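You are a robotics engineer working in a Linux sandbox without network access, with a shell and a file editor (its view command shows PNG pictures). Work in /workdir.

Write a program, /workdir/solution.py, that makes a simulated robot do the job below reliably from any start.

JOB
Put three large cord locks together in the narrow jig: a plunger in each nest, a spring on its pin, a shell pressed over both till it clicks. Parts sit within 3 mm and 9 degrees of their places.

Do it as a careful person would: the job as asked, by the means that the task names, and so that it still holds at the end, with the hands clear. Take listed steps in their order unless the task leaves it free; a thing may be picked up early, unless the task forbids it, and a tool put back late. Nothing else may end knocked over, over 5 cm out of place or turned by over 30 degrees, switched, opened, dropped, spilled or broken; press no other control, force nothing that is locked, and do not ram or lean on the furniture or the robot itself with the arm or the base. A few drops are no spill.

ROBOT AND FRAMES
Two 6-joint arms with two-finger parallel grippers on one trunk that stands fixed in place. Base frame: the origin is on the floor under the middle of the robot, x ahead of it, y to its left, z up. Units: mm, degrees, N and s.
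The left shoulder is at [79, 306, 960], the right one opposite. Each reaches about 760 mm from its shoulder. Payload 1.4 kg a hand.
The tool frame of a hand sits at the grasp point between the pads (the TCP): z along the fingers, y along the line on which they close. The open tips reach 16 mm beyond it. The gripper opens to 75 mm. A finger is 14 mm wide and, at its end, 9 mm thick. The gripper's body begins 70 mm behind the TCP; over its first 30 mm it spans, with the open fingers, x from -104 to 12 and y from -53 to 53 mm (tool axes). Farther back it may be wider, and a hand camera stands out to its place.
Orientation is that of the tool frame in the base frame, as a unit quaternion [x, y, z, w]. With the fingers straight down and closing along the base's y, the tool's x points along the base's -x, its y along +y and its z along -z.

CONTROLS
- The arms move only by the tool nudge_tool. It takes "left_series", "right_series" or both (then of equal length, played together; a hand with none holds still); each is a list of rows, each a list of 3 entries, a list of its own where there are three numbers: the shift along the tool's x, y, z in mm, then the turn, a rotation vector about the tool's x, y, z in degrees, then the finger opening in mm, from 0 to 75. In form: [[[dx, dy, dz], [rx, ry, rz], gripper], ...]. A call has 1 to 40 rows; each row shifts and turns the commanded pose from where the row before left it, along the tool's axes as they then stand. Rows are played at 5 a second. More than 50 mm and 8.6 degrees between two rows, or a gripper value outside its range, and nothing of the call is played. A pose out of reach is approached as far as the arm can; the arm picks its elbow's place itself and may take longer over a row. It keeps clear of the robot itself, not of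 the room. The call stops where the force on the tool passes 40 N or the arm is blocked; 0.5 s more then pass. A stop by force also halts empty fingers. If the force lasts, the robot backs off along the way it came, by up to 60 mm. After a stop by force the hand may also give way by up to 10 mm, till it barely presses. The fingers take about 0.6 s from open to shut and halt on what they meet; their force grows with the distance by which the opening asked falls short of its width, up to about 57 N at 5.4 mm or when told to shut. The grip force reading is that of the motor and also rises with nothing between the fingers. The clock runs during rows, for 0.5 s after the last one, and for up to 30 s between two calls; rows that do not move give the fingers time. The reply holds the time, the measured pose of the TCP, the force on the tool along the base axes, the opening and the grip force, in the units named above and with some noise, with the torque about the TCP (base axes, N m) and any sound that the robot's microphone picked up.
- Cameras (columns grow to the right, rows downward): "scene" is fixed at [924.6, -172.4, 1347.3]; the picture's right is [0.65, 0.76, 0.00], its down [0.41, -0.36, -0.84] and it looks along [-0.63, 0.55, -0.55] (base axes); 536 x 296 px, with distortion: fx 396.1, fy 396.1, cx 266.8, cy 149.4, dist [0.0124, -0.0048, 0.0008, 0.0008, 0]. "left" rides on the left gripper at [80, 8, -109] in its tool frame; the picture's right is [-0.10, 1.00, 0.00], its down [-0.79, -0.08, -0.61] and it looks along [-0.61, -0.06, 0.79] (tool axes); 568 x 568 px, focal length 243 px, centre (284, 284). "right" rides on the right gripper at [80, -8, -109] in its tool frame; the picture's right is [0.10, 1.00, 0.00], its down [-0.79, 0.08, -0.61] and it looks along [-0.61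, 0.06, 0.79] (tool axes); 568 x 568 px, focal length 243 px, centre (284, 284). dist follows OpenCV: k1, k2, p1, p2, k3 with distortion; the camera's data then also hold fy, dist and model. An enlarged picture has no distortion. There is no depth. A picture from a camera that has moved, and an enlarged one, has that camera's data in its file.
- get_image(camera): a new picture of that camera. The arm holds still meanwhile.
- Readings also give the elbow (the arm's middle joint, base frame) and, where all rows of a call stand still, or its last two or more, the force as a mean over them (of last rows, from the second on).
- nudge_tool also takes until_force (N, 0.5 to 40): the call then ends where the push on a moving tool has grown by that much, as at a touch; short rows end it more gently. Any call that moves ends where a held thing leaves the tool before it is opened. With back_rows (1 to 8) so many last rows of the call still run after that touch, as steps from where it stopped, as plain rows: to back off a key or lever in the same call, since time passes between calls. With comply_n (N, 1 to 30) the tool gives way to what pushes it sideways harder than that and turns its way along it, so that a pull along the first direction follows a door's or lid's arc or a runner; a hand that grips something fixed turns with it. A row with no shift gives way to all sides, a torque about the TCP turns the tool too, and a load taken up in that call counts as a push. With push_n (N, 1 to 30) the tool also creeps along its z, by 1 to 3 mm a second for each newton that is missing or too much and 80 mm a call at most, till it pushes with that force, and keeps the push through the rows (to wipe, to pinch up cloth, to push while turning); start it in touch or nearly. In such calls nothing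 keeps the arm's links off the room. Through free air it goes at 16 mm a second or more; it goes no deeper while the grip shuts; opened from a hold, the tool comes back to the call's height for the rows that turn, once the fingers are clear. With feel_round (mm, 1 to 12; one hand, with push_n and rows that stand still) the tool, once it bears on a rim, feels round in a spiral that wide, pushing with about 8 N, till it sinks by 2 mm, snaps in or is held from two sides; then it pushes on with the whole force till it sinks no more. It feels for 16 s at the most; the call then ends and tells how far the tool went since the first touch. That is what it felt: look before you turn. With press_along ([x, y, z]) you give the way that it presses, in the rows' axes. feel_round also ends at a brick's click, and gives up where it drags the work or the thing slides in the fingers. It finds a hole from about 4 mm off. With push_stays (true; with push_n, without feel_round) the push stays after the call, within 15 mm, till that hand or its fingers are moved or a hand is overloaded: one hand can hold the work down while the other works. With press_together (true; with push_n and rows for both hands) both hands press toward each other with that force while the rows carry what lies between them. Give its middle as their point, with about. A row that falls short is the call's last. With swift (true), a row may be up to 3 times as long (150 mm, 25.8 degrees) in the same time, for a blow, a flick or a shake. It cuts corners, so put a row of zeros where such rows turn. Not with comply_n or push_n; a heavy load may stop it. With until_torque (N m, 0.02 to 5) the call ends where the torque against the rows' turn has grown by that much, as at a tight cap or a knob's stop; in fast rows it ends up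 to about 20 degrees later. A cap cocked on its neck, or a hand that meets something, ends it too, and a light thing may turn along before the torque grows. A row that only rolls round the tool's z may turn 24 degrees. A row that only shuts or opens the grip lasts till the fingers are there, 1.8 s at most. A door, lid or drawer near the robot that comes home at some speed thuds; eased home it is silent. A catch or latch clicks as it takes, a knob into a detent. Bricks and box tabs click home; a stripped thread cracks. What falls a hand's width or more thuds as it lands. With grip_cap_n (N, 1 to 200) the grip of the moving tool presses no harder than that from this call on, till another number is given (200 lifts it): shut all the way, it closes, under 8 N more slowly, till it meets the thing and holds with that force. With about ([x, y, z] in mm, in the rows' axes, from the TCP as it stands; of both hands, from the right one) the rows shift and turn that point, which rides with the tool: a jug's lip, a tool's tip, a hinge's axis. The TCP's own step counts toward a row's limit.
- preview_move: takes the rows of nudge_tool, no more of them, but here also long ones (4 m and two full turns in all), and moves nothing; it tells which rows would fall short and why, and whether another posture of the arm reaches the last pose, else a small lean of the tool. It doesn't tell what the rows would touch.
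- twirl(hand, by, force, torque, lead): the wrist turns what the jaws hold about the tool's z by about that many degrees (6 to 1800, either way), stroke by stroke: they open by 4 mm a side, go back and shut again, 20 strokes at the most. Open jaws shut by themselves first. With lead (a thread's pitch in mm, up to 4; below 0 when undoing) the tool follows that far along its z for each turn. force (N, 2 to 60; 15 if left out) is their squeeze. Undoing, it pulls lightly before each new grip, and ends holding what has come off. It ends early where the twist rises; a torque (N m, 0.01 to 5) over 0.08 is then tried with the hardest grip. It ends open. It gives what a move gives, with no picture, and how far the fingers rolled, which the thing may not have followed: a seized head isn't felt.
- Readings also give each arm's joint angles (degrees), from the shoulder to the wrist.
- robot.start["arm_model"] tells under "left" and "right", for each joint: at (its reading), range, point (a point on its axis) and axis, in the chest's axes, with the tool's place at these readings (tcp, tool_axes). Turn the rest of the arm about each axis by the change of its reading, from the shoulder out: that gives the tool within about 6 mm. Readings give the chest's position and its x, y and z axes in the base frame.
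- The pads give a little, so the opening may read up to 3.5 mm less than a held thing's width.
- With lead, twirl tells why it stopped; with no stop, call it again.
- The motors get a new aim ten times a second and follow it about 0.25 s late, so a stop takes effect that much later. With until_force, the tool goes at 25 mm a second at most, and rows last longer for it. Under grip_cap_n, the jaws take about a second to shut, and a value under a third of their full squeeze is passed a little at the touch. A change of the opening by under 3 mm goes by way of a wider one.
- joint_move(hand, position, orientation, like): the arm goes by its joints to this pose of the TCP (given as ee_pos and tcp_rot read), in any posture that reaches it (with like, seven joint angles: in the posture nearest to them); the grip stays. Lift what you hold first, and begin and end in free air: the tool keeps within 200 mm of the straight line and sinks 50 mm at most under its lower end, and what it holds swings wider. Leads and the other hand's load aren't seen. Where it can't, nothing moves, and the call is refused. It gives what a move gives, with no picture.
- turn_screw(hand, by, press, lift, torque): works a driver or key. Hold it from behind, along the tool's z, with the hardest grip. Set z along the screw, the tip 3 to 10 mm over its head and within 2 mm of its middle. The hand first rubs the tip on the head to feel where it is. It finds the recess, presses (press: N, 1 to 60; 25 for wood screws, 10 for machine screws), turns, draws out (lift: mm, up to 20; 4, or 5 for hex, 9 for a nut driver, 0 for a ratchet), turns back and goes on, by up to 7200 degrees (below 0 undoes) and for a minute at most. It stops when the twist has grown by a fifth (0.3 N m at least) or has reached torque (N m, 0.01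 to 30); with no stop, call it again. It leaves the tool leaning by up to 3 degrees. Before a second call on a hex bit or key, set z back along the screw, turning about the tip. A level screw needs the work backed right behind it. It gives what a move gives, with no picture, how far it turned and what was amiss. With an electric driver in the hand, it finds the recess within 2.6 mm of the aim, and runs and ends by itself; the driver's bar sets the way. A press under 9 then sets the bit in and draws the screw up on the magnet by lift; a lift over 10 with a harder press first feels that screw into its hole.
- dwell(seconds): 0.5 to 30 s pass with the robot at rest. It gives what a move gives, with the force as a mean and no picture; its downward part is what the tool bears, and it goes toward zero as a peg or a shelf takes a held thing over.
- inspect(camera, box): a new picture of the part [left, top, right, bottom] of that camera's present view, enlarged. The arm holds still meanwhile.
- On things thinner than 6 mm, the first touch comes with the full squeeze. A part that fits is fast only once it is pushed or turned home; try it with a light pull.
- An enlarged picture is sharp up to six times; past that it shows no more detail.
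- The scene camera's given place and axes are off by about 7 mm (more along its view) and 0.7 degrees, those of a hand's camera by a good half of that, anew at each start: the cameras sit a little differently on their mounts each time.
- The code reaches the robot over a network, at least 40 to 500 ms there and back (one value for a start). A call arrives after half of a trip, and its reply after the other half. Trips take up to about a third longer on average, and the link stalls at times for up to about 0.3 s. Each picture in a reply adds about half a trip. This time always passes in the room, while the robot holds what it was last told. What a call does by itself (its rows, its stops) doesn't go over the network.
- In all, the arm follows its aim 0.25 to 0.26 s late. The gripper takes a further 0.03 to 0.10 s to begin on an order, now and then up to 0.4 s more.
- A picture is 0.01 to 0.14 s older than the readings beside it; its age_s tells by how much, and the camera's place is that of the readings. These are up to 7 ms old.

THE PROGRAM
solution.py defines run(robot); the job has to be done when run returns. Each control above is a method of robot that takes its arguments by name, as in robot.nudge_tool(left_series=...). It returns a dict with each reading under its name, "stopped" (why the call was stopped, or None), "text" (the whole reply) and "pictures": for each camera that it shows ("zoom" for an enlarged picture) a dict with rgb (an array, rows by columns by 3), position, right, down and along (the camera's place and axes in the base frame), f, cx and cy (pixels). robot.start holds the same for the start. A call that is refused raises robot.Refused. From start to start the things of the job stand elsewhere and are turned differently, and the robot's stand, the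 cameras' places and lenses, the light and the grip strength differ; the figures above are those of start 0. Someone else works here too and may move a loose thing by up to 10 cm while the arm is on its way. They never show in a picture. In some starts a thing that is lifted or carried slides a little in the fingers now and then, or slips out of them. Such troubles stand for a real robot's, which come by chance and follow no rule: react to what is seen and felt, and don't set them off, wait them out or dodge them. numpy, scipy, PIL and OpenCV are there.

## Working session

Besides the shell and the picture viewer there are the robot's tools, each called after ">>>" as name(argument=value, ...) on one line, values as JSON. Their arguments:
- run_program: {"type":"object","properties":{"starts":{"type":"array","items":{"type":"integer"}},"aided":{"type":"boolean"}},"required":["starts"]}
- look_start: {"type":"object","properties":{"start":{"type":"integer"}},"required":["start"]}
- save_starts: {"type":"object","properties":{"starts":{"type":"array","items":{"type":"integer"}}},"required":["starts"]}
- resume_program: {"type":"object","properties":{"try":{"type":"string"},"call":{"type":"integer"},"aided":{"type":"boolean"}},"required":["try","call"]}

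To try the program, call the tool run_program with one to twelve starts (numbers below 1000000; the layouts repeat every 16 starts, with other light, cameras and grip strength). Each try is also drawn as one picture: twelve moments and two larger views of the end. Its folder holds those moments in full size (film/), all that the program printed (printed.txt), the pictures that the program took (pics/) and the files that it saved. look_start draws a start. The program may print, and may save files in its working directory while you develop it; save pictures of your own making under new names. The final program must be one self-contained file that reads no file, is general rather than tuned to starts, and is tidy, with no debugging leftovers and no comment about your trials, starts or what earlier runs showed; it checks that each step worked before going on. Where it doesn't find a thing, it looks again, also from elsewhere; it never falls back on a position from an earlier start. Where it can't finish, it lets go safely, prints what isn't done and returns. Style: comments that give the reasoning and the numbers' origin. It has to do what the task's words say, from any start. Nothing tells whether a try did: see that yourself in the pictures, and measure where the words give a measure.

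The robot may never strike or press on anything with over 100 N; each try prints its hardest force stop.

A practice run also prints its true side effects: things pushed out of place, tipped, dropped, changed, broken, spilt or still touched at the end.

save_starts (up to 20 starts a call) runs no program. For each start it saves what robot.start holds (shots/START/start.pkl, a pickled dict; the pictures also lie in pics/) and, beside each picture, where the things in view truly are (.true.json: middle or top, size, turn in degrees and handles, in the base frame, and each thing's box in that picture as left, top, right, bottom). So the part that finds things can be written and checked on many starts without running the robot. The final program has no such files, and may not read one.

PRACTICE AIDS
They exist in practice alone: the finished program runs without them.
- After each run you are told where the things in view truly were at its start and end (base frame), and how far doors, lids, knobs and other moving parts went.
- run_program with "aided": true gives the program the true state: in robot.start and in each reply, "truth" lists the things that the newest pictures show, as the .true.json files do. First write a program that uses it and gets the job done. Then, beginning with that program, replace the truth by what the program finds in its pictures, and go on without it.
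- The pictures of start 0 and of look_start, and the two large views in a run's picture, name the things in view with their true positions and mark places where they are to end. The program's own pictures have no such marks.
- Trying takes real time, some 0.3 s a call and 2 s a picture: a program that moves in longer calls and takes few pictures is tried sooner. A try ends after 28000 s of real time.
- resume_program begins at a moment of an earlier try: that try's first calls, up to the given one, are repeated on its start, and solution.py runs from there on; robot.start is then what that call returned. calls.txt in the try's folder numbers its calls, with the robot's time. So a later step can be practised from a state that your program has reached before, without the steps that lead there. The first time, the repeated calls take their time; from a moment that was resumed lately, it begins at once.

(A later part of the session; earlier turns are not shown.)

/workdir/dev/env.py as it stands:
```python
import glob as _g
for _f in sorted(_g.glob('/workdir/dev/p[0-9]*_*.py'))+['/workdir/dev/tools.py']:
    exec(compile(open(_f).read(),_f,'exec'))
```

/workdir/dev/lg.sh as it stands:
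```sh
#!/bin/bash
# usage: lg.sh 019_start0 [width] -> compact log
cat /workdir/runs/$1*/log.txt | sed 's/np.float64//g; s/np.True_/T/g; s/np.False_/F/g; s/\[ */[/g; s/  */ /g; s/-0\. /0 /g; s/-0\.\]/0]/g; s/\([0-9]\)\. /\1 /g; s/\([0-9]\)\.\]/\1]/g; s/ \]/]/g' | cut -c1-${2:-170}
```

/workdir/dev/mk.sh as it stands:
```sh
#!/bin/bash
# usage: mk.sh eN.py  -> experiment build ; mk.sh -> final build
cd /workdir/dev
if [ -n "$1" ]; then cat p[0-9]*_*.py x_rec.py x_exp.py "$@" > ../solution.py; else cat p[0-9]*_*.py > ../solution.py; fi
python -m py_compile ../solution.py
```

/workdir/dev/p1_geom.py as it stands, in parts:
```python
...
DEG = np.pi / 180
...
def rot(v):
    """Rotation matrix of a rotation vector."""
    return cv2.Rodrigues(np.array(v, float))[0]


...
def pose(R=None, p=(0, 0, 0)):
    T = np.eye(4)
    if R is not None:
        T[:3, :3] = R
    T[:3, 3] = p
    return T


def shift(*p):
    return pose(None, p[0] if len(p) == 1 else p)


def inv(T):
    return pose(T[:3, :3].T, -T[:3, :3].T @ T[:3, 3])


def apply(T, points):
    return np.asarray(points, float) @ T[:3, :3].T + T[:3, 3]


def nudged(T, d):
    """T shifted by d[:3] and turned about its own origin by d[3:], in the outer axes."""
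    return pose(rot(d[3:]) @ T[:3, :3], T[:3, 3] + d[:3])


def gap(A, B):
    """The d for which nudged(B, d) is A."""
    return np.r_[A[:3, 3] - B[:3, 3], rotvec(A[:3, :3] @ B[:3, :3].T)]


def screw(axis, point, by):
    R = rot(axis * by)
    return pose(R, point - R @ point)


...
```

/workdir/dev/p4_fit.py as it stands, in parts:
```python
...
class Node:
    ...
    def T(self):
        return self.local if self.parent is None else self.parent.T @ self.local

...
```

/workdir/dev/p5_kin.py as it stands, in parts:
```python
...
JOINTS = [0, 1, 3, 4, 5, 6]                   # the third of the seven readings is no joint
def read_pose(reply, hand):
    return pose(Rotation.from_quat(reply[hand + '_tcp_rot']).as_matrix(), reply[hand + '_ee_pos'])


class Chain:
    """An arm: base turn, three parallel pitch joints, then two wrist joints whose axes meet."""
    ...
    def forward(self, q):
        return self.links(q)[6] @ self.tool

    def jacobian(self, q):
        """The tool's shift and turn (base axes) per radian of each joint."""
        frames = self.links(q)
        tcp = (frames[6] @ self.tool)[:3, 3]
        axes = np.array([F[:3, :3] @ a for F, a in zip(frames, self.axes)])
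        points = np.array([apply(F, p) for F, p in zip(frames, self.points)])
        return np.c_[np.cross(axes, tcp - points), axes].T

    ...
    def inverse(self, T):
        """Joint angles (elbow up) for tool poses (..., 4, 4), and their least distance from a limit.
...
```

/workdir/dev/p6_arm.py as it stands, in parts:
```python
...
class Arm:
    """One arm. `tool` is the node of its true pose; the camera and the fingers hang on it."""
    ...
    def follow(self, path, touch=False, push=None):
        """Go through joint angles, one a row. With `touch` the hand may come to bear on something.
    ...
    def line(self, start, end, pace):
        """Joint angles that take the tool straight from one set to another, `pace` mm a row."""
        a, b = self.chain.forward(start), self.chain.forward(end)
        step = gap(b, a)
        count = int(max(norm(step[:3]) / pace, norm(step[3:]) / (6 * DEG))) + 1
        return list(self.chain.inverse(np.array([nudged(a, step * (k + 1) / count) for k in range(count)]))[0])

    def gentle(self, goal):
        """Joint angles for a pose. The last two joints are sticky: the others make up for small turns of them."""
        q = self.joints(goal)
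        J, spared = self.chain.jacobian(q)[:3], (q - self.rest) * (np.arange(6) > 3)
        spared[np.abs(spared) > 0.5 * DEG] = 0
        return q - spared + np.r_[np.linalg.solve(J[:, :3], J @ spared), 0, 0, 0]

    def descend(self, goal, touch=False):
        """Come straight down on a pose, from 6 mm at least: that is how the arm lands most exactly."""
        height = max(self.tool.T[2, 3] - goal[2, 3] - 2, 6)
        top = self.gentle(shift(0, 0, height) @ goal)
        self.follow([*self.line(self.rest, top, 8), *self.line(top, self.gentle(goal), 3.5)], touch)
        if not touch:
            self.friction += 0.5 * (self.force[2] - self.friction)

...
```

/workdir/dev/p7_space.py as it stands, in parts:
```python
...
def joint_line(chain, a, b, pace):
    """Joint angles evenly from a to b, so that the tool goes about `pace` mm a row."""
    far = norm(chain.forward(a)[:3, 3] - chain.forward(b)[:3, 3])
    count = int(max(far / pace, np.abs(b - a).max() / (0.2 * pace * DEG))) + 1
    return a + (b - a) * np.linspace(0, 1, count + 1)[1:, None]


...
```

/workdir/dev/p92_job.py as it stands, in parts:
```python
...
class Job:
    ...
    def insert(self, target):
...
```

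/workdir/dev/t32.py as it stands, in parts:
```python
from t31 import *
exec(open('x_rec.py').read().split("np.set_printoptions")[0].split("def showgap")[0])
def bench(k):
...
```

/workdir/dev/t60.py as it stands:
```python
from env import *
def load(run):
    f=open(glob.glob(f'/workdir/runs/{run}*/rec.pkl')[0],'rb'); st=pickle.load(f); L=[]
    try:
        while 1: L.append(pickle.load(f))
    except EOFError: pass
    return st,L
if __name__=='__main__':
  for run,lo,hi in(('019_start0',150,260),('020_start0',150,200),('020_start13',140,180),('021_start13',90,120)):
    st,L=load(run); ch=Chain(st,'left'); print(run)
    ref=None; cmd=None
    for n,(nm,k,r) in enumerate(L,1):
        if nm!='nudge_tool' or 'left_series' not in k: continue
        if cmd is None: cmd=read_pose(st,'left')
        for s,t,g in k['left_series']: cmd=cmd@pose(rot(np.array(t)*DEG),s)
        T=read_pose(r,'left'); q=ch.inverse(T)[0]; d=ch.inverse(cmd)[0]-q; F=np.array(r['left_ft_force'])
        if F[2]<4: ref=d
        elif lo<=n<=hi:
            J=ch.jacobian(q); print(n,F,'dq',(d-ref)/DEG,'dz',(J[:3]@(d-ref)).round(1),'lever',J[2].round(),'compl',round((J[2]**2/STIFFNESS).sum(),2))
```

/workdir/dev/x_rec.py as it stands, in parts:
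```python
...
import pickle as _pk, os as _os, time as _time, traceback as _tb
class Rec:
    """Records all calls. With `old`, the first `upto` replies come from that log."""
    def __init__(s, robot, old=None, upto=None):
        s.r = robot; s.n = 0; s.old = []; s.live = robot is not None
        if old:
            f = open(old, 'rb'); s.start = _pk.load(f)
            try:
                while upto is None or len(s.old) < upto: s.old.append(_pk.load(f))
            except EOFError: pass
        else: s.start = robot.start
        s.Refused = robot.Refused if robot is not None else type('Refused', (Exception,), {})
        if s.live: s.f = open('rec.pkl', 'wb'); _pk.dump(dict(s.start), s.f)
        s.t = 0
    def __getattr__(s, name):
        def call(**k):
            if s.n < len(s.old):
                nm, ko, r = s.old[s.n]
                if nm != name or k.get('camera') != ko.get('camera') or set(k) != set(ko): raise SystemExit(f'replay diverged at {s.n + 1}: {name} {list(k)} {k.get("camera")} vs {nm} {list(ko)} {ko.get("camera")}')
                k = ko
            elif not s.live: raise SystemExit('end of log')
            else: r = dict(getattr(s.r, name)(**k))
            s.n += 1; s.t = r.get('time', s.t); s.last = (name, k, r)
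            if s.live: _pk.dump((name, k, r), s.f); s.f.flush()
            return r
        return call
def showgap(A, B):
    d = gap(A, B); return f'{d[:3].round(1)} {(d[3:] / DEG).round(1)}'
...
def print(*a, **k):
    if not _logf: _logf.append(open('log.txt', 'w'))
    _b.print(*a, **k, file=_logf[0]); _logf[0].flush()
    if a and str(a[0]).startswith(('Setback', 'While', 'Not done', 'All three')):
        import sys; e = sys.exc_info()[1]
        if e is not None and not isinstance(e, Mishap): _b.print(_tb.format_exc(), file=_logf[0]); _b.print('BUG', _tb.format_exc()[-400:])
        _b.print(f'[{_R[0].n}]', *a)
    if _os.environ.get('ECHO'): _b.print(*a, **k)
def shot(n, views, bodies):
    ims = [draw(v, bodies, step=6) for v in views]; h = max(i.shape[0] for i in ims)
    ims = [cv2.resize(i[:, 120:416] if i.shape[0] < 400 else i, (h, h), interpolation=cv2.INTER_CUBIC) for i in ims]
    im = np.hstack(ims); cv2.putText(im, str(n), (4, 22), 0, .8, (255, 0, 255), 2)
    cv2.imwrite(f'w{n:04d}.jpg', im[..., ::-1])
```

```bash
cd /workdir/dev; ./lg.sh 022_start0 190 | grep -E "FETCH|Setback|grip|seek|target|\| (pl|sh|sp) " | awk '{print}' | sed 's/jigo[-0-9]* //; s/brdo[-0-9]* //' | cut -c1-130 | head -130
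```

```text
 grip 1 14 14.1 
 grip 4 14 14.4 
FETCH plunger 0 t=10 call 27
 obs 35 plo94 pls91 | pl [-0.3 0.3 0.4] [-0.2 0.2 -2.8]
 grip 45 3.2 5.8 
 target t=86 final True [-68.5 0 28.8] up [0 0 1] tilt 21 cpu 0
 grip 59 14.8 14.6 
 seek shell 0.39 [1.7 1.1 -5.7 -0.8 -7.5 -0.2] cpu 1.3
 seek plunger 0.97 [0 0.1 -4 -0.6 0.2 0.4] cpu 1.2
FETCH spring 0 t=103 call 62
 grip 77 2.0 4.2 
 obs 80 fngs0 sps97 spo0 | sp [-0.8 -0.1 -0.9] [0.2 -0.3 -0.1]
 seek spring 0.87 [0.7 -0.1 -0.2 0.1 -6.9 0] cpu 0.8
 target t=132 final True [-68.5 0.2 40.5] up [0 0 1] tilt 12 cpu 0
 obs 84 fngs80 pls100 plo95 sps100 spo87 | sp [-0.1 0.1 -0.7] [-0.1 4.4 0.1]
 obs 90 fngs88 pls98 plo84 sps98 spo95 | sp [0.3 0.1 -0.2] [-0.2 2.2 0.1]
Setback: the spring has slid in the fingers
 obs 97 fngs79 sps100 spo100 | sp [0.3 0 -0.6] [0 -4.6 0]
 target t=156 final True [-68.6 0.3 40.5] up [0 0 1] tilt 15 cpu 0
 obs 101 fngs86 pls100 plo91 sps99 spo83 | sp [-0.8 0 0.6] [0 4.2 0]
 grip 108 13.2 13.0 
 seek shell 0.26 [7.2 -0.1 -3.6 -1.4 11.2 2] cpu 1.2
 seek plunger 0.88 [-0.4 -0.3 -4.1 -0.4 -0.1 0] cpu 1.1
FETCH shell 0 t=176 call 111
 obs 117 sho100 shs98 | sh [0.2 0 0.5] [7.4 2.5 -2.9]
 grip 124 7.0 11.8 
 target t=199 final True [-68.9 -0.3 38.3] up [0 0 1] tilt 27 cpu 0
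 obs 131 fngs92 pls96 plo96 shs100 sho99 | sh [1.7 0 3.9] [-0.1 0.8 0.2]
Setback: the shell has slid in the fingers
 target t=208 final True [-68.8 -0.1 38.4] up [0 0 1] tilt 28 cpu 0
 grip 158 0 11.8 
 grip 162 20.8 20.8 
 seek shell 1.0 [0.2 0.5 -3.9 -1.2 0.1 0.7] cpu 0.7
FETCH plunger 1 t=248 call 165
 obs 171 plo0 pls94 | pl [-8.8 -4 0] [0 0 -1]
Setback: the plunger is not where it should be
FETCH plunger 1 t=284 call 178
 obs 184 plo91 pls100 | pl [0.8 -0.7 -0.3] [0 0.2 -3.9]
 grip 191 27.7 29.9 
 target t=318 final True [0 0 28.8] up [0 0 1] tilt 12 cpu 0
 grip 211 38.9 38.9 
 seek shell 0.44 [3.8 -0.5 -3.2 -5.6 20.3 -3.8] cpu 1.1
 seek plunger 0.92 [-0.3 -0.2 -3.9 -3.4 0.6 -0.2] cpu 1.0
FETCH plunger 2 t=340 call 214
 grip 227 27.7 30.0 
 target t=379 final True [68.5 0 28.8] up [0 0 1] tilt 42 cpu 0
 obs 234 fngs82 pls100 plo86 | pl [-0.5 -0.1 0.7] [0.1 -0.3 0]
 grip 244 39.0 38.9 
 seek shell 0.34 [1.6 0.2 -4.6 -0.5 -11.4 -0.4] cpu 1.2
 seek plunger 0.96 [-0.1 -0.2 -3.8 -0.6 -0.1 0] cpu 0.9
FETCH spring 2 t=404 call 247
 grip 265 2.0 4.2 
 obs 268 fngs87 sps100 spo100 | sp [-1.1 0 -1.8] [0.1 -3.5 0]
 target t=433 final True [68.4 -0.1 40.7] up [0 0 1] tilt 15 cpu 0
 obs 272 fngs79 pls100 plo95 sps100 spo98 | sp [-0.9 0 0.2] [0.1 4.6 0]
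 obs 275 fngs93 pls98 plo95 sps84 spo84 | sp [-0.2 0 0.3] [0 2.3 0] | tool [0.4 -1.5 -0.5] [-0.1 -0.2 -0.1]
Setback: the spring has slid in the fingers
 obs 282 fngs90 sps100 spo100 | sp [0.7 0 0] [0.1 -6.9 0]
 target t=450 final True [68 0.4 40.6] up [0 0 1] tilt 17 cpu 0
 obs 286 fngs0 pls99 plo96 sps93 spo89 | sp [-0.1 0 0.9] [0.1 -0.2 0]
 grip 296 13.2 13.2 
 seek shell 0.27 [1.7 0.3 -5.9 5.3 2.5 2.1] cpu 0.7
 seek plunger 0.95 [0.2 -0.4 -3.8 -2.6 0.9 0] cpu 0.7
FETCH shell 1 t=471 call 299
 obs 305 sho99 shs99 | sh [-0.1 -0.3 -0.1] [-7.1 2.5 -1.1]
 grip 315 7.0 11.6 
 obs 318 fngs88 shs100 sho91 | sh [1.6 0.1 2.6] [0 0.5 -0.1]
 target t=497 final True [-0.3 0.4 38.5] up [0 -0.1 1] tilt 37 cpu 0
Setback: the spring is not on its pin
 target t=507 final False [-200 -255 14] up [0 0 1] tilt 37 cpu 7
 seek shell 0.66 [0.1 0 0 0.3 -0.4 -0.3] cpu 0.8
 grip 335 20.6 20.6 
 obs 340 sho97 shs99 | sh [0.8 1.3 0.3] [-5.4 0.4 6.2]
 seek shell 0.26 [1.6 0.6 -5.7 2 -1.2 0.2] cpu 0.9
 seek plunger 0.89 [-0.2 0 -3.8 0.2 0.2 0.1] cpu 0.8
FETCH spring 1 t=546 call 361
 grip 376 2.0 4.4 
 obs 379 fngs91 sps100 spo100 | sp [0.1 0 -1.1] [0.1 -4.7 0]
 target t=590 final True [-0.1 -0.1 40.7] up [0 0 1] tilt 13 cpu 0
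 seek spring 0.76 [2.8 0.6 2 -2.2 -12.4 0.4] cpu 0.7
Setback: the spring has slid in the fingers
 obs 393 fngs64 sps98 spo93 | sp [-2.8 -0.4 -3] [0.7 8.4 -0.3]
 target t=607 final True [-0.4 0.3 40.5] up [0 0 1] tilt 11 cpu 0
 obs 397 fngs75 pls100 plo94 sps92 spo99 | sp [-0.1 -0.1 0.2] [0.4 3.7 -0.2]
 obs 400 fngs82 pls98 plo91 sps97 spo75 | sp [0.2 -0.1 0.3] [0.1 3.7 -0.1]
Setback: the spring has slid in the fingers
 obs 404 fngs79 sps100 spo97 | sp [-1 -0.1 -0.6] [0.2 1.5 -0.2]
 target t=620 final False [-5 -270 8.4] up [0 0 1] tilt 19 cpu 9
 obs 408 fngs97 sps100 spo100 | sp [0.7 0 -0.5] [0.3 -2.4 -0.1]
 obs 411 fngs87 sps100 spo100 | sp [0.3 0 0] [0 -2.5 0]
 grip 413 13.0 12.9 
FETCH spring 1 t=645 call 418
 grip 433 2.0 4.3 
 obs 436 fngs87 sps98 spo100 | sp [-0.4 0 -1.4] [0 -4.1 0]
 target t=666 final True [-0.3 0.3 40.6] up [0 0 1] tilt 15 cpu 0
 obs 452 fngs94 pls99 plo90 sps92 spo100 | sp [-0.1 0 -0.5] [0 -2 0]
 grip 453 13.3 13.2 
 seek shell 0.44 [2.3 1.1 -7.1 -2 3 1.7] cpu 1.1
 seek plunger 0.92 [-0.6 0.1 -4.1 -0.5 0.1 -0.3] cpu 1.1
FETCH shell 1 t=693 call 456
 obs 462 sho100 shs100 | sh [1.4 0.3 0.3] [-5.5 0.7 6]
 grip 472 7.0 11.6 
 target t=717 final True [-0.6 0.2 38.3] up [0 0 1] tilt 27 cpu 0
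Setback: the left arm was stopped: stopped in row 15 (left hand): the held thing left the tool; the commanded pose is now the meas
FETCH shell 2 t=727 call 494
 obs 500 sho95 shs96 | sh [-0.6 0.4 -0.2] [6.7 0.7 7.7]
Setback: the shell is not where it should be
FETCH shell 2 t=781 call 513
 obs 519 sho94 shs95 | sh [0 0.3 -0.2] [6.7 0.7 7.6]
 grip 526 35.7 40.2 
 seek shell 0.87 [-1 0 -0.4 -0.3 -1.2 0.1] cpu 1.1
 target t=808 final True [68.7 0 38.5] up [0 0 1] tilt 22 cpu 0
 obs 533 fngs77 pls99 plo92 shs100 sho0 | sh [-1 -0.1 -0.2] [0.5 0.3 0.2]
 seek shell 0.84 [0.1 0 1.3 -0.5 -0.5 -0.1] cpu 1.2
 obs 533 fngs77 pls99 plo92 shs100 sho0 | sh [-0.4 0.1 -0.9] [0.4 0.4 0.2]
 obs 536 fngs69 pls98 plo90 shs100 sho89 | sh [0.4 -0.1 0.8] [-0.4 -0.1 -0.2]
 grip 555 0 40.2 
 grip 559 49.2 49.5 
 seek shell 0.95 [0.3 -0.1 -4 1.1 0.4 0.3] cpu 1.0
FETCH shell 1 t=856 call 562
 obs 568 sho98 shs100 | sh [0.8 1.2 0.2] [3.9 -5.5 6]
 grip 575 35.7 39.9 
 obs 578 fngs81 shs99 sho91 | sh [-0.2 -0.3 -0.5] [-0.9 -0.2 -6.7]
 target t=896 final False [-200 -105 14] up [0 0 -1] tilt 15 cpu 2
 obs 582 fngs88 shs100 sho0 | sh [0.9 0 -0.7] [0 1.4 0] | tool [0.5 -0.6 -1.4] [0.2 -0.3 0.1]
 seek shell 0.94 [-0.6 0 0.2 -0.3 -1.8 -0.2] cpu 1.9
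 grip 587 48.9 49.0 
 obs 592 sho97 shs99 | sh [-0.7 -0.8 -0.3] [-3.3 5.9 -1.9]
FETCH shell 1 t=915 call 592
 obs 598 sho97 shs100 | sh [0 -0.4 -0.2] [-3.4 5.9 -1.9]
```

```bash
cd /workdir/dev
cat > t67.py <<'E'
from env import *
st=shot(8); ch=Chain(st,'left'); print(ch.points.round(), ch.flat)
for r,tilt in((420,10),(420,30),(500,15),(500,35),(560,15),(560,25),(600,30),(600,40),(660,45),(680,55),(380,-10)):
    out=X; T=pose(np.c_[-out,np.cross(Z,out),-Z]@rot(-tilt*DEG*Y),[0,0,0]); tip=np.array([60+r,300,780.]); T[:3,3]=tip-T[:3,2]*22
    q,room=ch.inverse(T); J=ch.jacobian(q); rr=tip-T[:3,3]
    Jp=J[:3,1:4]+np.cross(J[3:,1:4].T,rr).T; A=np.linalg.inv([out@Jp,Jp[2],np.ones(3)])
    print(r,tilt,(q/DEG).round(),'per out',A[:,0]/DEG,'per z',A[:,1]/DEG,'per 0.1deg',A[:,2]*.1)
E
python t67.py
```

```text
[[  60.  300.  919.]
 [  80.  300.  960.]
 [  80.  300. 1224.]
 [  20.  300. 1469.]
 [ -19.  300. 1543.]
 [  20.  265. 1543.]] [(20.048185393996608+960.1j), (19.9854108372803+1224.126447776649j), (-39.95011669341208+1469.1516556268139j), (-39.953640282287395+1543.1019706024022j)]
420 10 [-0. 41. 90. 39. 90. -0.] per out [ 0.2  -0.35  0.15] per z [-0.1  -0.08  0.18] per 0.1deg [ 0.09 -0.16  0.17]
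420 30 [ -0.  27. 119.   5.  90.  -0.] per out [ 0.17 -0.27  0.11] per z [-0.15 -0.06  0.21] per 0.1deg [ 0.05 -0.13  0.18]
500 15 [-0. 54. 67. 45. 90. -0.] per out [ 0.26 -0.49  0.23] per z [-0.08 -0.09  0.17] per 0.1deg [ 0.12 -0.23  0.21]
500 35 [ -0.  38. 102.   5.  90.  -0.] per out [ 0.18 -0.31  0.14] per z [-0.13 -0.05  0.18] per 0.1deg [ 0.05 -0.14  0.19]
560 15 [-0. 81. 14. 71. 90. -0.] per out [ 2.62e+14 -5.36e+14  2.74e+14] per z [ 4.31e+13 -8.82e+13  4.51e+13] per 0.1deg [ 1.23e+14 -2.52e+14  1.29e+14]
560 25 [-0. 58. 60. 37. 90. -0.] per out [ 0.29 -0.56  0.27] per z [-0.07 -0.09  0.17] per 0.1deg [ 0.12 -0.26  0.24]
600 30 [-0. 65. 49. 36. 90. -0.] per out [ 0.37 -0.72  0.35] per z [-0.07 -0.1   0.17] per 0.1deg [ 0.15 -0.33  0.28]
600 40 [-0. 55. 73. 12. 90. -0.] per out [ 0.23 -0.44  0.21] per z [-0.1  -0.05  0.15] per 0.1deg [ 0.07 -0.19  0.22]
660 45 [-0. 67. 53. 16. 90. -0.] per out [ 0.33 -0.67  0.33] per z [-0.09 -0.05  0.14] per 0.1deg [ 0.1  -0.27  0.26]
680 55 [-0. 65. 62. -3. 90. -0.] per out [ 0.26 -0.54  0.28] per z [-0.12 -0.01  0.13] per 0.1deg [ 0.05 -0.18  0.23]
380 -10 [-0. 53. 70. 66. 90. -0.] per out [ 0.24 -0.46  0.22] per z [-0.09 -0.07  0.16] per 0.1deg [ 0.12 -0.19  0.17]
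```

```bash
cd /workdir/dev; cat > e23.py <<'E'
def run(robot):
    R = _R[0] = Rec(robot); arm = Arm(R, 'left'); ch = arm.chain; out_ = []
    other = Arm(R, 'right'); other.follow(joint_line(ch, other.q, np.array([-20, -10, 95, 78, 90, 0]) * DEG, 30))
    rnd = np.random.default_rng(1)
    arm.joints = lambda T: ch.inverse(T)[0]
    def canon(T, H, pace, k, swing_=0.5):
        q = arm.gentle(T); T = ch.forward(q); tip = apply(T, 22 * Z); axis = ch.jacobian(q)[3:, 1]
        hs = np.linspace(H, 0, int(round(H / pace)) + 1)
        path = ch.inverse(np.array([shift(0, 0, h) @ screw(axis, tip, -k * DEG * h) @ T for h in hs]))[0]
        top = path[0].copy(); top[0] -= swing_ * DEG
        arm.follow([*arm.line(arm.rest, top, 8), *path])
    methods = {'old': lambda T: arm.descend(T), 'v14': lambda T: canon(T, 14, 3.5, 0), 'v14f': lambda T: canon(T, 14, 7, 0),
               'k12': lambda T: canon(T, 12, 3.0, 0.15), 'k8': lambda T: canon(T, 8, 2.7, 0.18)}
    h = -39 * DEG; out = np.array([np.cos(h), np.sin(h), 0]); B = np.array([out, np.cross(Z, out), Z])
    for r, tilt in ((420, 20), (560, 25), (600, 30), (660, 45)):
        T0 = pose(np.c_[-out, np.cross(Z, out), -Z] @ rot(-tilt * DEG * Y) , [0, 0, 0]); tip = np.array([60, 300, 815.]) + r * out
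        T0[:3, :3] = rot(Z * 20 * DEG) @ T0[:3, :3]; T0[:3, 3] = tip - T0[:3, 2] * 22
        arm.follow(joint_line(ch, arm.q, ch.inverse(shift(0, 0, 25) @ T0)[0], 25))
        for name, m in methods.items():
            errs = []; t0 = R.t
            for i in range(14):
                T = nudged(T0, np.r_[rnd.normal(0, 1.2, 3), rnd.normal(0, 0.15, 3) * DEG])
                m(T)
                got = read_pose(R.last[2], 'left')
                e = B @ (apply(arm.read, 22 * Z) - apply(T, 22 * Z)); errs.append(e)
                out_.append((r, name, R.n, e, T, arm.q, arm.way.copy(), arm.force))
            errs = np.array(errs)
            print(r, tilt, (arm.q / DEG).round(), name, 'first', errs[0], 'rms', np.sqrt((errs[2:] ** 2).mean(0)), 'max', np.abs(errs[2:]).max(0), round((R.t - t0) / 14, 1))
    _pk.dump(out_, open('marks.pkl', 'wb'))
E
./mk.sh e23.py
```

```text
(no output)
```

>>> run_program(starts=[8,24])

```text
start 8: the program ran to its end; ended at 557 s after 285 calls; force stops 0; side effects: none; picture: runs/025_start8/film.png
truly, at the start (base frame, mm): large lock plunger middle [542.0, 24.0, 761.0], turned -58.0 degrees; large lock spring middle [316.0, 4.0, 748.0], turned -157.0 degrees; large lock plunger middle [621.0, -148.0, 752.0], turned -105.0 degrees; large lock plunger middle [395.0, 184.0, 752.0], turned 48.0 degrees; large lock shell middle [354.0, 122.0, 754.0], turned 153.0 degrees; large lock shell middle [618.0, -66.0, 754.0], turned -66.0 degrees; large lock shell middle [409.0, -73.0, 754.0], turned 113.0 degrees; buckle socket half middle [206.0, 258.0, 746.0], turned -43.0 degrees; buckle prong half middle [140.0, 191.0, 746.0], turned -53.0 degrees; lock parts board middle [473.0, 12.0, 756.0], turned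 -49.0 degrees; leaflet middle [679.0, 263.0, 873.0], turned -31.0 degrees
truly, at the end (base frame, mm): large lock plunger middle [542.0, 24.0, 761.0], turned -58.0 degrees; large lock spring middle [316.0, 4.0, 748.0], turned -157.0 degrees; large lock plunger middle [621.0, -148.0, 752.0], turned -105.0 degrees; large lock spring middle [462.0, -33.0, 757.0], turned -13.0 degrees; large lock plunger middle [395.0, 184.0, 752.0], turned 48.0 degrees; large lock shell middle [354.0, 122.0, 754.0], turned 153.0 degrees; large lock shell middle [618.0, -66.0, 754.0], turned -66.0 degrees; large lock shell middle [409.0, -73.0, 754.0], turned 113.0 degrees; lock parts board middle [473.0, 12.0, 756.0], turned -49.0 degrees; leaflet middle [679.0, 263.0, 873.0], turned -31.0 degrees; first sideboard drawer middle [924.0, -186.0, 914.0], slid to 0.0 (shut 0.0, open 300.0)
truly, parts that move: first sideboard drawer slides from 0 (shut) to 300 (open) mm: 0 at the start, 0 to 0 on the way, 0 at the end

start 24: the program ran to its end; ended at 557 s after 285 calls; force stops 0; side effects: none; picture: runs/025_start24/film.png
truly, at the start (base frame, mm): large lock plunger middle [542.0, 24.0, 761.0], turned -58.0 degrees; large lock spring middle [316.0, 4.0, 748.0], turned -157.0 degrees; large lock plunger middle [621.0, -148.0, 752.0], turned -105.0 degrees; large lock plunger middle [395.0, 184.0, 752.0], turned 48.0 degrees; large lock spring middle [402.0, 4.0, 757.0], turned 141.0 degrees; large lock shell middle [354.0, 122.0, 754.0], turned 153.0 degrees; large lock shell middle [618.0, -66.0, 754.0], turned -66.0 degrees; large lock shell middle [409.0, -73.0, 754.0], turned 113.0 degrees; buckle socket half middle [206.0, 258.0, 746.0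], turned -43.0 degrees; buckle prong half middle [140.0, 191.0, 746.0], turned -53.0 degrees; buckle socket half middle [141.0, 324.0, 746.0], turned -37.0 degrees; lock parts board middle [473.0, 12.0, 756.0], turned -49.0 degrees; leaflet middle [679.0, 263.0, 873.0], turned -31.0 degrees; leaflet middle [342.0, 590.0, 873.0], turned -45.0 degrees
truly, at the end (base frame, mm): large lock plunger middle [542.0, 24.0, 761.0], turned -58.0 degrees; large lock spring middle [316.0, 4.0, 748.0], turned -157.0 degrees; large lock plunger middle [621.0, -148.0, 752.0], turned -105.0 degrees; large lock spring middle [462.0, -33.0, 757.0], turned -13.0 degrees; large lock plunger middle [395.0, 184.0, 752.0], turned 48.0 degrees; large lock spring middle [402.0, 4.0, 757.0], turned 141.0 degrees; large lock shell middle [354.0, 122.0, 754.0], turned 153.0 degrees; large lock shell middle [618.0, -66.0, 754.0], turned -66.0 degrees; large lock shell middle [409.0, -73.0, 754.0], turned 113.0 degrees; lock parts board middle [473.0, 12.0, 756.0], turned -49.0 degrees; leaflet middle [679.0, 263.0, 873.0], turned -31.0 degrees; first sideboard drawer middle [924.0, -186.0, 914.0], slid to 0.0 (shut 0.0, open 300.0)
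truly, parts that move: first sideboard drawer slides from 0 (shut) to 300 (open) mm: 0 at the start, 0 to 0 on the way, 0 at the end
```

```bash
cd /workdir/dev; ./lg.sh 025_start8; echo; ./lg.sh 025_start24
```

```text
420 20 [40 29 101 31 97 19] old first [2.34 0.74 0.81] rms [0.68 0.57 0.47] max [1.42 1.33 0.99] 1.5
420 20 [40 29 101 31 97 20] v14 first [0.6 0.79 -0.31] rms [0.51 0.79 0.48] max [1.13 1.45 0.88] 2.2
420 20 [40 29 102 31 97 20] v14f first [-0.46 0.3 -0.18] rms [0.31 0.59 0.55] max [0.6 1.65 1.38] 1.8
420 20 [40 29 101 31 97 19] k12 first [-1.01 -0.04 -0.68] rms [0.53 0.4 0.48] max [1.1 0.85 0.99] 2.2
420 20 [40 29 102 31 97 20] k8 first [0.36 1.02 0.01] rms [0.42 0.62 0.41] max [0.68 1.42 0.82] 1.9
560 25 [40 58 54 45 99 19] old first [1.05 0.58 0.99] rms [1.46 0.45 2.18] max [2.82 0.84 4.89] 1.5
560 25 [40 58 52 46 99 19] v14 first [0.68 -0.18 1.5] rms [0.57 0.76 0.84] max [1.28 1.98 2.24] 2.3
560 25 [40 58 53 46 99 20] v14f first [0.45 0.6 0.21] rms [0.42 0.37 0.68] max [0.81 0.81 1.66] 1.9
560 25 [40 57 53 46 99 20] k12 first [-1.59 0.08 -0.68] rms [0.52 0.38 0.25] max [1.04 1.06 0.68] 2.2
560 25 [41 58 52 47 99 20] k8 first [-0.27 -0.21 0.38] rms [0.51 0.31 0.5] max [1.03 0.71 1.16] 1.9
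600 30 [41 65 41 47 100 19] old first [0.81 1.47 1.75] rms [1.41 0.56 3.35] max [3.44 1.08 9.16] 1.5
600 30 [41 66 39 47 100 19] v14 first [-1.3 -0.75 -1.61] rms [0.77 0.85 1.79] max [1.56 1.5 3.71] 2.2
600 30 [41 67 36 49 100 19] v14f first [1.62 -0.7 1.39] rms [0.64 0.63 2.2] max [1.14 1.55 4.84] 1.9
600 30 [41 65 41 46 101 20] k12 first [-0.18 1.63 0.19] rms [0.28 1.16 0.51] max [0.5 2.59 1.06] 2.2
600 30 [41 66 39 48 100 20] k8 first [-0.51 0.25 -0.42] rms [0.53 0.69 0.42] max [1.3 1.09 0.67] 2.0
660 45 [42 68 41 29 107 17] old first [1.92 -0.22 1.02] rms [1.5 0.72 1.6] max [2.76 1.24 4.43] 1.5
660 45 [43 67 43 27 107 17] v14 first [-0.52 0.17 0.96] rms [0.46 0.7 1.65] max [0.79 1.58 3.64] 2.2
660 45 [43 67 43 28 106 17] v14f first [-1.17 -0.07 -0.28] rms [0.43 0.61 1.02] max [0.81 1.02 2.03] 1.9
660 45 [43 68 42 27 107 17] k12 first [0.7 -0.47 0.62] rms [0.55 1.01 0.39] max [1.09 1.53 0.69] 2.2
660 45 [42 68 41 28 106 17] k8 first [-0.07 0.18 -0.15] rms [0.45 0.57 0.48] max [1.26 1.09 1.01] 2.0

420 20 [40 29 101 31 97 19] old first [2.06 1.66 3.43] rms [0.36 0.79 0.72] max [0.69 1.28 1.34] 1.5
420 20 [40 30 101 31 97 20] v14 first [0.03 0.96 0.52] rms [0.7 0.66 0.71] max [1.55 1.36 1.2] 2.2
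420 20 [40 29 102 30 97 20] v14f first [0.13 -0.38 -0.98] rms [0.65 1.46 0.67] max [1.31 2.73 1.17] 1.8
420 20 [40 30 101 31 97 20] k12 first [-1.47 1.26 -0.37] rms [0.67 0.97 0.63] max [1.48 1.7 1.12] 2.2
420 20 [40 29 102 31 97 20] k8 first [-0.17 -0.95 0.59] rms [0.6 1.28 0.87] max [1.26 2.44 1.61] 1.9
560 25 [41 58 52 47 99 19] old first [-0.18 0.57 1.78] rms [1.6 0.71 1.64] max [2.71 1.32 2.8] 1.5
560 25 [41 58 52 47 99 19] v14 first [-1.07 -0.35 0.23] rms [0.82 0.68 1.45] max [1.49 1.38 3.15] 2.2
560 25 [41 58 52 47 99 19] v14f first [-2.33 1.31 -2.3] rms [0.94 1.65 1.55] max [2.08 2.71 2.93] 1.9
560 25 [41 57 53 47 99 20] k12 first [-0.5 -0.03 -0.28] rms [0.63 1.04 0.95] max [1.31 2.06 2.32] 2.2
560 25 [41 58 52 47 99 20] k8 first [1.33 0.44 0] rms [0.74 0.94 0.42] max [1.55 2.08 0.84] 2.0
600 30 [41 66 39 47 101 19] old first [0.85 1.42 -0.64] rms [1.74 0.89 2.19] max [4.46 1.86 4.88] 1.5
600 30 [41 65 41 46 100 19] v14 first [-4.28 -0.36 -2.6] rms [1.19 1.15 2.15] max [2.1 1.63 3.83] 2.2
600 30 [41 67 36 49 101 19] v14f first [0.73 0.03 -0.07] rms [0.84 1.09 2.84] max [1.5 2.75 4.73] 1.8
600 30 [41 64 42 46 100 20] k12 first [-0.87 0.25 -4.05] rms [0.61 0.91 0.78] max [1.12 1.53 1.53] 2.2
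600 30 [41 66 38 48 101 20] k8 first [-0.63 0.65 0.2] rms [0.87 1.13 0.91] max [2.07 2.02 1.56] 2.0
660 45 [42 68 40 29 106 17] old first [0.36 0.91 -1.56] rms [1.93 0.68 2.2] max [3.95 1.04 4.8] 1.5
660 45 [43 67 43 28 107 17] v14 first [-2.37 -0.97 -1.4] rms [1.16 1.03 1.18] max [2.76 1.96 2.37] 2.3
660 45 [42 68 42 29 106 18] v14f first [-0.37 -0.04 -0.62] rms [1.31 1.58 2.28] max [2.41 3.24 3.75] 1.9
660 45 [43 68 42 28 106 18] k12 first [1.17 -0.16 0.56] rms [0.93 0.86 0.65] max [2.56 1.84 1.29] 2.2
660 45 [43 68 41 28 107 17] k8 first [0.74 -0.58 1.53] rms [0.61 1.08 0.63] max [0.94 2.12 1.01] 2.0
```

```bash
cd /workdir/dev; cat > t68.py <<'E'
from t60 import *
import sys
run=sys.argv[1]; st,L=load(run); ch=Chain(st,'left'); M=pickle.load(open(glob.glob(f'/workdir/runs/{run}*/marks.pkl')[0],'rb'))
np.set_printoptions(precision=2,suppress=True,linewidth=250,formatter={'float':lambda v:f'{v:5.2f}'})
cmd=read_pose(st,'left'); C={}
for n,(nm,k,r) in enumerate(L,1):
    if 'left_series' in k:
        for s,t,g in k['left_series']: cmd=cmd@pose(rot(np.array(t)*DEG),s)
    C[n]=cmd
h=-39*DEG; out=np.array([np.cos(h),np.sin(h),0]); B=np.array([out,np.cross(Z,out),Z])
for r,name,n,e,T,q,way,F in M:
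    if r==int(sys.argv[2]) and name in sys.argv[3:]:
        rp=read_pose(L[n-1][2],'left'); d=gap(rp,C[n]); qa=np.array(L[n-1][2]['left_joint angles'])[JOINTS]
        print(name,n,'err',e,'read-cmd',B@d[:3],B@d[3:]/DEG,'dq',(ch.inverse(rp)[0]-ch.inverse(C[n])[0])/DEG,'q1',round(qa[0]-ch.inverse(rp)[0][0]/DEG,2),''.join('+' if w>0 else '-' for w in way),'F',B@F)
E
python t68.py 025_start24 560 old k12 k8 | cut -c1-200; python - <<'E'
import pickle,glob
import sys; sys.path.insert(0,'/workdir/dev')
for run in('025_start8','025_start24'):
    f=open(glob.glob(f'/workdir/runs/{run}*/rec.pkl')[0],'rb'); st=pickle.load(f); print(list(st.keys())); print(st['text'][:100] if 'text' in st else '')
E
```

```text
old 74 err [-0.18  0.57  1.78] read-cmd [-0.63 -1.98 -0.09] [-0.51  0.19  0.31] dq [ 0.07  0.11 -0.26  0.43 -0.32  0.56] q1 -0.03 -++-+- F [-0.25 -0.33  2.70]
old 75 err [-0.11  1.25 -1.21] read-cmd [-0.65 -0.96 -1.62] [-0.18  0.38  0.43] dq [ 0.07  0.44 -0.57  0.59  0.03  0.54] q1 -0.05 -++-+- F [ 0.91 -0.81  1.40]
old 76 err [-0.57 -0.90 -1.05] read-cmd [-1.16  0.86 -1.82] [ 0.34  0.42  0.79] dq [ 0.06  0.35 -0.34  0.51  0.64  0.66] q1 -0.06 -++--- F [-5.84 -0.74  1.20]
old 77 err [-0.20  0.26 -1.70] read-cmd [-1.24  2.93 -2.92] [ 0.70  0.39 -0.16] dq [-0.10  0.20  0.24 -0.10  0.53 -0.52] q1 -0.01 +++--+ F [ 6.15  0.35  2.10]
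old 78 err [ 2.71  0.86  2.57] read-cmd [ 1.44  0.02  0.18] [-0.40  0.20 -0.41] dq [-0.16  0.73 -1.47  0.89 -0.60 -0.37] q1 0.03 -++-++ F [-2.92  0.59  1.90]
old 79 err [-2.66 -1.11 -2.08] read-cmd [-1.98 -0.76 -2.78] [-0.13  0.75 -0.31] dq [ 0.02  0.43 -0.34  0.62 -0.25 -0.20] q1 -0.03 +++-++ F [ 5.73  0.39  1.00]
old 80 err [-0.10  0.58  1.58] read-cmd [-0.92 -1.22 -0.45] [-0.42  0.42  0.54] dq [ 0.03  0.36 -0.71  0.87 -0.17  0.70] q1 -0.01 -++-+- F [-6.20 -0.13  0.90]
old 81 err [ 1.54 -0.04  0.66] read-cmd [ 0.64 -0.42 -0.41] [-0.36  0.35  0.58] dq [-0.05  0.80 -1.53  1.17 -0.13  0.64] q1 -0.07 +++-+- F [-7.51  0.22 -0.30]
old 82 err [-0.78  0.07  0.63] read-cmd [-0.67 -0.38 -0.04] [-0.31  0.44  0.56] dq [-0.03  0.43 -0.92  1.02 -0.09  0.62] q1 -0.08 +++-+- F [ 0.80  0.13  2.00]
old 83 err [-0.21  0.18 -1.33] read-cmd [-0.50 -1.17 -1.72] [-0.32  0.29  0.57] dq [ 0.06  0.38 -0.43  0.44 -0.05  0.72] q1 -0.1 -++-+- F [ 0.21  0.69  1.80]
old 84 err [ 2.14 -0.28  0.49] read-cmd [ 1.62  1.31 -0.56] [ 0.26 -0.01  0.69] dq [-0.03  0.63 -1.07  0.50  0.50  0.51] q1 -0.01 -++--- F [-11.02 -0.69  0.00]
old 85 err [-2.59  1.32 -2.80] read-cmd [-1.96 -0.42 -3.74] [-0.50  0.80  0.28] dq [-0.10  0.61 -0.50  0.75 -0.40  0.37] q1 0.03 -++-+- F [-0.22  0.59 -0.50]
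old 86 err [ 0.66  0.98  1.38] read-cmd [ 0.16  0.60 -0.65] [-0.34  0.21  0.43] dq [-0.16  0.40 -0.68  0.54 -0.21  0.39] q1 -0.04 +++-+- F [-9.28  0.98  0.60]
old 87 err [ 1.16  0.32  1.47] read-cmd [ 1.09  0.89  0.29] [-0.33  0.30  0.51] dq [-0.18  0.81 -1.70  1.24 -0.19  0.44] q1 -0.08 +++-+- F [-3.08  1.11  1.30]
k12 116 err [-0.50 -0.03 -0.28] read-cmd [ 4.17  0.52 -0.39] [-0.48 -0.55  0.49] dq [-0.20  0.72 -1.18 -0.03 -0.31  0.46] q1 -0.01 ++-++- F [-12.27  1.65  0.20]
k12 117 err [-0.49  0.86 -0.15] read-cmd [ 3.74  1.28 -0.48] [-0.38 -0.90  0.50] dq [-0.24  0.10  0.11 -1.05 -0.22  0.38] q1 -0.09 ++-++- F [-8.83  0.57 -1.00]
k12 118 err [-0.41 -1.37 -1.04] read-cmd [ 3.67  2.45 -1.21] [ 0.10 -0.76  0.68] dq [-0.21  0.30 -0.12 -0.88  0.29  0.39] q1 -0.02 ++-+-- F [-11.67  0.59  0.20]
k12 119 err [ 0.08  0.21 -0.69] read-cmd [ 4.05 -0.02 -1.44] [-0.40 -0.61  0.36] dq [-0.12  0.63 -0.74 -0.44 -0.26  0.38] q1 -0.02 ++-++- F [-5.57 -0.27  0.70]
k12 120 err [ 0.06 -0.08  0.65] read-cmd [ 3.99  0.37 -0.32] [-0.40 -0.81  0.47] dq [-0.15  0.30 -0.33 -0.72 -0.21  0.44] q1 -0.07 ++-++- F [-3.09  0.33  0.60]
k12 121 err [ 0.08 -0.40  0.22] read-cmd [ 3.80  0.85 -0.52] [-0.18 -0.65 -0.28] dq [-0.17  0.35 -0.39 -0.68 -0.31 -0.36] q1 0.01 ++-+++ F [-10.87  0.08  0.00]
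k12 122 err [ 0.04 -1.27 -0.80] read-cmd [ 3.82 -0.51 -1.51] [-0.13 -0.57 -0.39] dq [-0.02  0.51 -0.50 -0.65 -0.26 -0.34] q1 -0.02 ++-+++ F [-9.62  0.44 -0.50]
k12 123 err [ 0.44  1.90  0.40] read-cmd [ 4.21  2.21 -0.59] [-0.06 -0.77  0.02] dq [-0.27  0.36 -0.38 -0.79 -0.13 -0.22] q1 -0.06 ++-+++ F [-8.59  0.76 -0.20]
k12 124 err [ 1.31 -0.59  0.32] read-cmd [ 5.52  2.77 -0.29] [ 0.00 -0.77  0.79] dq [-0.27  0.88 -1.44 -0.15  0.22  0.47] q1 0.04 ++-+-- F [-11.72  1.45  0.30]
k12 125 err [ 0.50  2.06  0.20] read-cmd [ 4.81  2.16 -0.57] [-0.20 -0.58 -0.36] dq [-0.33  0.79 -1.22 -0.24 -0.43 -0.57] q1 -0.08 ++-+++ F [-11.95  0.62 -0.80]
k12 126 err [ 0.22 -0.41  1.54] read-cmd [ 4.71  0.77  0.88] [-0.13 -0.47 -0.35] dq [-0.16  0.87 -1.73  0.32 -0.30 -0.43] q1 -0.05 ++-+++ F [-11.20  0.96 -0.10]
k12 127 err [-0.88 -0.34 -0.28] read-cmd [ 3.64  0.88 -0.51] [-0.14 -0.67 -0.32] dq [-0.16  0.28 -0.25 -0.77 -0.29 -0.40] q1 -0.04 ++-+++ F [-12.15  0.71 -0.60]
k12 128 err [-1.30 -0.67 -2.32] read-cmd [ 3.15  0.49 -2.53] [-0.23 -0.14 -0.29] dq [-0.15  0.92 -1.13  0.01 -0.38 -0.32] q1 0.02 ++-+++ F [ 0.66 -0.50  0.80]
k12 129 err [ 0.01 -0.62 -0.20] read-cmd [ 4.08  0.07 -1.12] [-0.13 -0.23 -0.27] dq [-0.08  1.06 -1.69  0.35 -0.25 -0.28] q1 -0.1 ++-+++ F [-11.37  0.70  0.70]
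k8 130 err [ 1.33  0.44  0.00] read-cmd [ 5.41  1.15 -0.98] [-0.07 -0.26 -0.20] dq [-0.18  1.51 -2.58  0.76 -0.21 -0.32] q1 -0.07 ++-+++ F [-10.10  1.35 -1.10]
k8 131 err [ 0.85 -1.15  0.83] read-cmd [ 5.15 -0.13 -0.20] [-0.14 -0.67 -0.38] dq [-0.06  0.78 -1.27 -0.25 -0.28 -0.37] q1 -0.05 ++-+++ F [-11.00  0.23 -0.20]
k8 132 err [-0.57 -0.88  0.30] read-cmd [ 3.98 -0.35 -0.51] [-0.10 -0.64 -0.37] dq [-0.02  0.44 -0.57 -0.57 -0.23 -0.34] q1 -0.03 ++-+++ F [-10.57  0.19 -0.50]
k8 133 err [-1.19 -1.84 -0.10] read-cmd [ 3.30  1.39 -0.60] [ 0.37 -0.49 -0.10] dq [-0.04  0.45 -0.59 -0.39  0.30 -0.29] q1 0.02 ++-+-+ F [-10.40  0.45  1.20]
k8 134 err [ 1.55  2.08 -0.18] read-cmd [ 5.95  0.47 -0.96] [-0.56 -0.52  0.33] dq [-0.23  1.35 -2.24  0.40 -0.47  0.31] q1 -0.03 ++-++- F [-11.22  0.82 -1.20]
k8 135 err [ 0.15  0.11 -0.74] read-cmd [ 4.71  0.42 -1.52] [-0.28 -0.37 -0.37] dq [-0.17  1.06 -1.57  0.07 -0.46 -0.40] q1 -0.01 ++-+++ F [-11.05  1.09 -0.50]
k8 136 err [-0.05 -0.08  0.51] read-cmd [ 4.73 -0.77 -0.60] [-0.49 -0.90  0.50] dq [-0.06  0.45 -0.54 -0.73 -0.25  0.60] q1 -0.1 ++-++- F [-0.81  0.37  2.00]
k8 137 err [-0.86 -0.33  0.09] read-cmd [ 4.04 -0.52 -0.76] [-0.51 -0.51  0.37] dq [-0.10  0.73 -1.12 -0.06 -0.35  0.45] q1 -0.04 ++-++- F [-9.05  0.52  0.10]
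k8 138 err [-0.28 -0.59 -0.84] read-cmd [ 4.05 -0.38 -1.70] [-0.12 -0.41 -0.43] dq [-0.03  0.82 -1.07 -0.23 -0.27 -0.38] q1 -0.02 ++-+++ F [-11.93  1.54 -0.30]
k8 139 err [-1.02 -0.52 -0.64] read-cmd [ 3.27 -0.42 -1.73] [-0.10 -0.44 -0.34] dq [-0.01  0.53 -0.50 -0.52 -0.21 -0.30] q1 -0.03 ++-+++ F [-11.87  0.04  0.00]
k8 140 err [-0.41  1.09  0.17] read-cmd [ 3.63  1.09 -1.09] [-0.13 -0.41 -0.16] dq [-0.18  0.66 -0.90 -0.22 -0.24 -0.27] q1 -0.03 ++-+++ F [-11.14  0.25  0.30]
k8 141 err [ 0.48 -0.24  0.16] read-cmd [ 4.37 -0.01 -1.07] [-0.13 -0.50 -0.37] dq [-0.07  0.79 -1.13 -0.23 -0.28 -0.37] q1 -0.06 ++-+++ F [-11.33  0.48 -0.30]
k8 142 err [-0.34  0.27 -0.02] read-cmd [ 3.72  0.32 -1.22] [-0.12 -0.37 -0.25] dq [-0.10  0.76 -1.08 -0.10 -0.24 -0.28] q1 -0.01 ++-+++ F [-9.11  0.60  1.00]
k8 143 err [ 0.19 -0.17  0.20] read-cmd [ 4.16 -0.02 -1.00] [-0.14 -0.43 -0.25] dq [-0.07  0.84 -1.26 -0.05 -0.24 -0.24] q1 0.02 ++-+++ F [-12.00  0.83 -1.00]
['stopped', 'text', 'time', 'left_ee_pos', 'left_tcp_rot', 'left_ft_force', 'left_ft_torque', 'left_width', 'left_grip_force', 'left_joint angles', 'left_elbow', 'right_ee_pos', 'right_tcp_rot', 'right_ft_force', 'right_ft_torque', 'right_width', 'right_grip_force', 'right_joint angles', 'right_elbow', 'chest position', 'chest axes', 'pictures', 'arm_model']
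time: 0.0
left_ee_pos: [310.7, 122.8, 963.1]
left_tcp_rot: [0.005, 1.0, -0.005, 0.002]
left_ft_force
['stopped', 'text', 'time', 'left_ee_pos', 'left_tcp_rot', 'left_ft_force', 'left_ft_torque', 'left_width', 'left_grip_force', 'left_joint angles', 'left_elbow', 'right_ee_pos', 'right_tcp_rot', 'right_ft_force', 'right_ft_torque', 'right_width', 'right_grip_force', 'right_joint angles', 'right_elbow', 'chest position', 'chest axes', 'pictures', 'arm_model']
time: 0.0
left_ee_pos: [340.0, 204.1, 962.6]
left_tcp_rot: [0.005, 1.0, 0.002, 0.004]
left_ft_force:
```

```bash
cd /workdir/dev; cat > t69.py <<'E'
import sys,os,glob,pickle
run=glob.glob(f'/workdir/runs/{sys.argv[1]}*')[0]; os.makedirs(f'/tmp/rp{sys.argv[1]}',exist_ok=True); os.chdir(f'/tmp/rp{sys.argv[1]}')
exec(open(run+'/solution.py').read(),G:={'__name__':'x'}); globals().update({k:v for k,v in G.items() if k not in('run','print')})
G['shot']=lambda *a:None
LOG=[]; old=Arm.sync
def sync(s,reading=None):
    tool=s.tool
    if tool.cov is not tool.prior_cov and not s.bent and hasattr(s,'q'):
        after,before=np.linalg.inv(tool.cov),np.linalg.inv(tool.prior_cov)
        LOG.append((s.hand,G['_R'][0].n,s.q,s.travel,s.way.copy(),after-before,after@gap(tool.local,s.read)-before@gap(tool.prior,s.read)))
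        if len(LOG)%10==0: pickle.dump(LOG,open(f'/workdir/dev/gp_{sys.argv[1]}.pkl','wb'))
    old(s,reading)
Arm.sync=sync
try: G['run'](None,run+'/rec.pkl')
except SystemExit as e: print(e)
E
export OMP_NUM_THREADS=1; (timeout 500 python t69.py 022_start8 > /tmp/a.txt 2>&1 &) ; timeout 500 python t69.py 022_start0 > /tmp/b.txt 2>&1; sleep 3; tail -2 /tmp/a.txt /tmp/b.txt; ls -la gp_*
```

```text
bash:  7368 Killed                     timeout 500 python t69.py 022_start0 > /tmp/b.txt 2>&1
tail: option used in invalid context -- 2
ls: cannot access 'gp_*': No such file or directory
```

```bash
cd /workdir/dev; pkill -f t69.py; sleep 1; cat /tmp/a.txt | tail -n 3; ls -la /workdir/runs/022*/rec.pkl; free -g | head -2
python - <<'E'
s=open('x_rec.py').read()
a=s.index("class Rec:"); b=s.index("def showgap")
s=s[:a]+'''class Rec:
    """Records all calls, or replays those of the log `old`."""
    def __init__(s, robot, old=None):
        s.r = robot; s.n = 0; s.t = 0; s.live = robot is not None
        s.Refused = robot.Refused if s.live else type('Refused', (Exception,), {})
        if s.live: s.start = robot.start; s.f = open('rec.pkl', 'wb'); _pk.dump(dict(s.start), s.f)
        else: s.f = open(old, 'rb'); s.start = _pk.load(s.f)
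    def __getattr__(s, name):
        def call(**k):
            if s.live:
                r = dict(getattr(s.r, name)(**k)); _pk.dump((name, k, r), s.f); s.f.flush()
            else:
                try: nm, ko, r = _pk.load(s.f)
                except EOFError: raise SystemExit('end of log')
                if nm != name or k.get('camera') != ko.get('camera') or set(k) != set(ko): raise SystemExit(f'replay diverged at {s.n + 1}: {name} {list(k)} {k.get("camera")} vs {nm} {list(ko)} {ko.get("camera")}')
                k = ko
            s.n += 1; s.t = r.get('time', s.t); s.last = (name, k, r)
            return r
        return call
'''+s[b:]
open('x_rec.py','w').write(s)
t=open('t69.py').read().replace("G['shot']=lambda *a:None","G['shot']=lambda *a:None\nH={}; exec(open('/workdir/dev/x_rec.py').read().split('def showgap')[0],H); G['Rec']=H['Rec']")
open('t69.py','w').write(t)
E
export OMP_NUM_THREADS=1; (timeout 540 python t69.py 022_start8 > /tmp/a.txt 2>&1 &) ; timeout 540 python t69.py 022_start0 > /tmp/b.txt 2>&1; sleep 3; tail -n 2 /tmp/a.txt /tmp/b.txt; ls -la gp_*
```

```text
-rw-r--r-- 1 agent agent 617902133 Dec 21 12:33 /workdir/runs/022_start0/rec.pkl
-rw-r--r-- 1 agent agent 678510664 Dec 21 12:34 /workdir/runs/022_start8/rec.pkl
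               total        used        free      shared  buff/cache   available
Mem:               3           0           3           0           0           3
==> /tmp/a.txt <==

==> /tmp/b.txt <==
-rw-r--r-- 1 agent agent 103375 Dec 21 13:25 gp_022_start0.pkl
-rw-r--r-- 1 agent agent 126381 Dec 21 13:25 gp_022_start8.pklbash:  7404 Killed                     timeout 540 python t69.py 022_start0 > /tmp/b.txt 2>&1
```

```bash
cd /workdir/dev; pkill -f t69.py; python - <<'E'
import pickle
for r in('start0','start8'):
    L=pickle.load(open(f'gp_022_{r}.pkl','rb')); print(len(L),L[-1][1])
E
dmesg 2>/dev/null | tail -n 5; cat /sys/fs/cgroup/memory.max /sys/fs/cgroup/memory.events 2>/dev/null
sed -e 's/if len(LOG)%10==0: .*/if len(LOG)%10==0: import resource; sys.stdout.write(f"{G[chr(95)+chr(82)][0].n}:{int(open(chr(47)+"proc/self/statm").read().split()[1])*4>>10}:{resource.getrusage(0).ru_maxrss>>10} "); sys.stdout.flush()/' t69.py > t69m.py; OMP_NUM_THREADS=1 timeout 400 python t69m.py 022_start0 2>&1 | tail -n 3
```

```text
180 552
240 738sed: -e expression #1, char 130: unknown option to 's'
```

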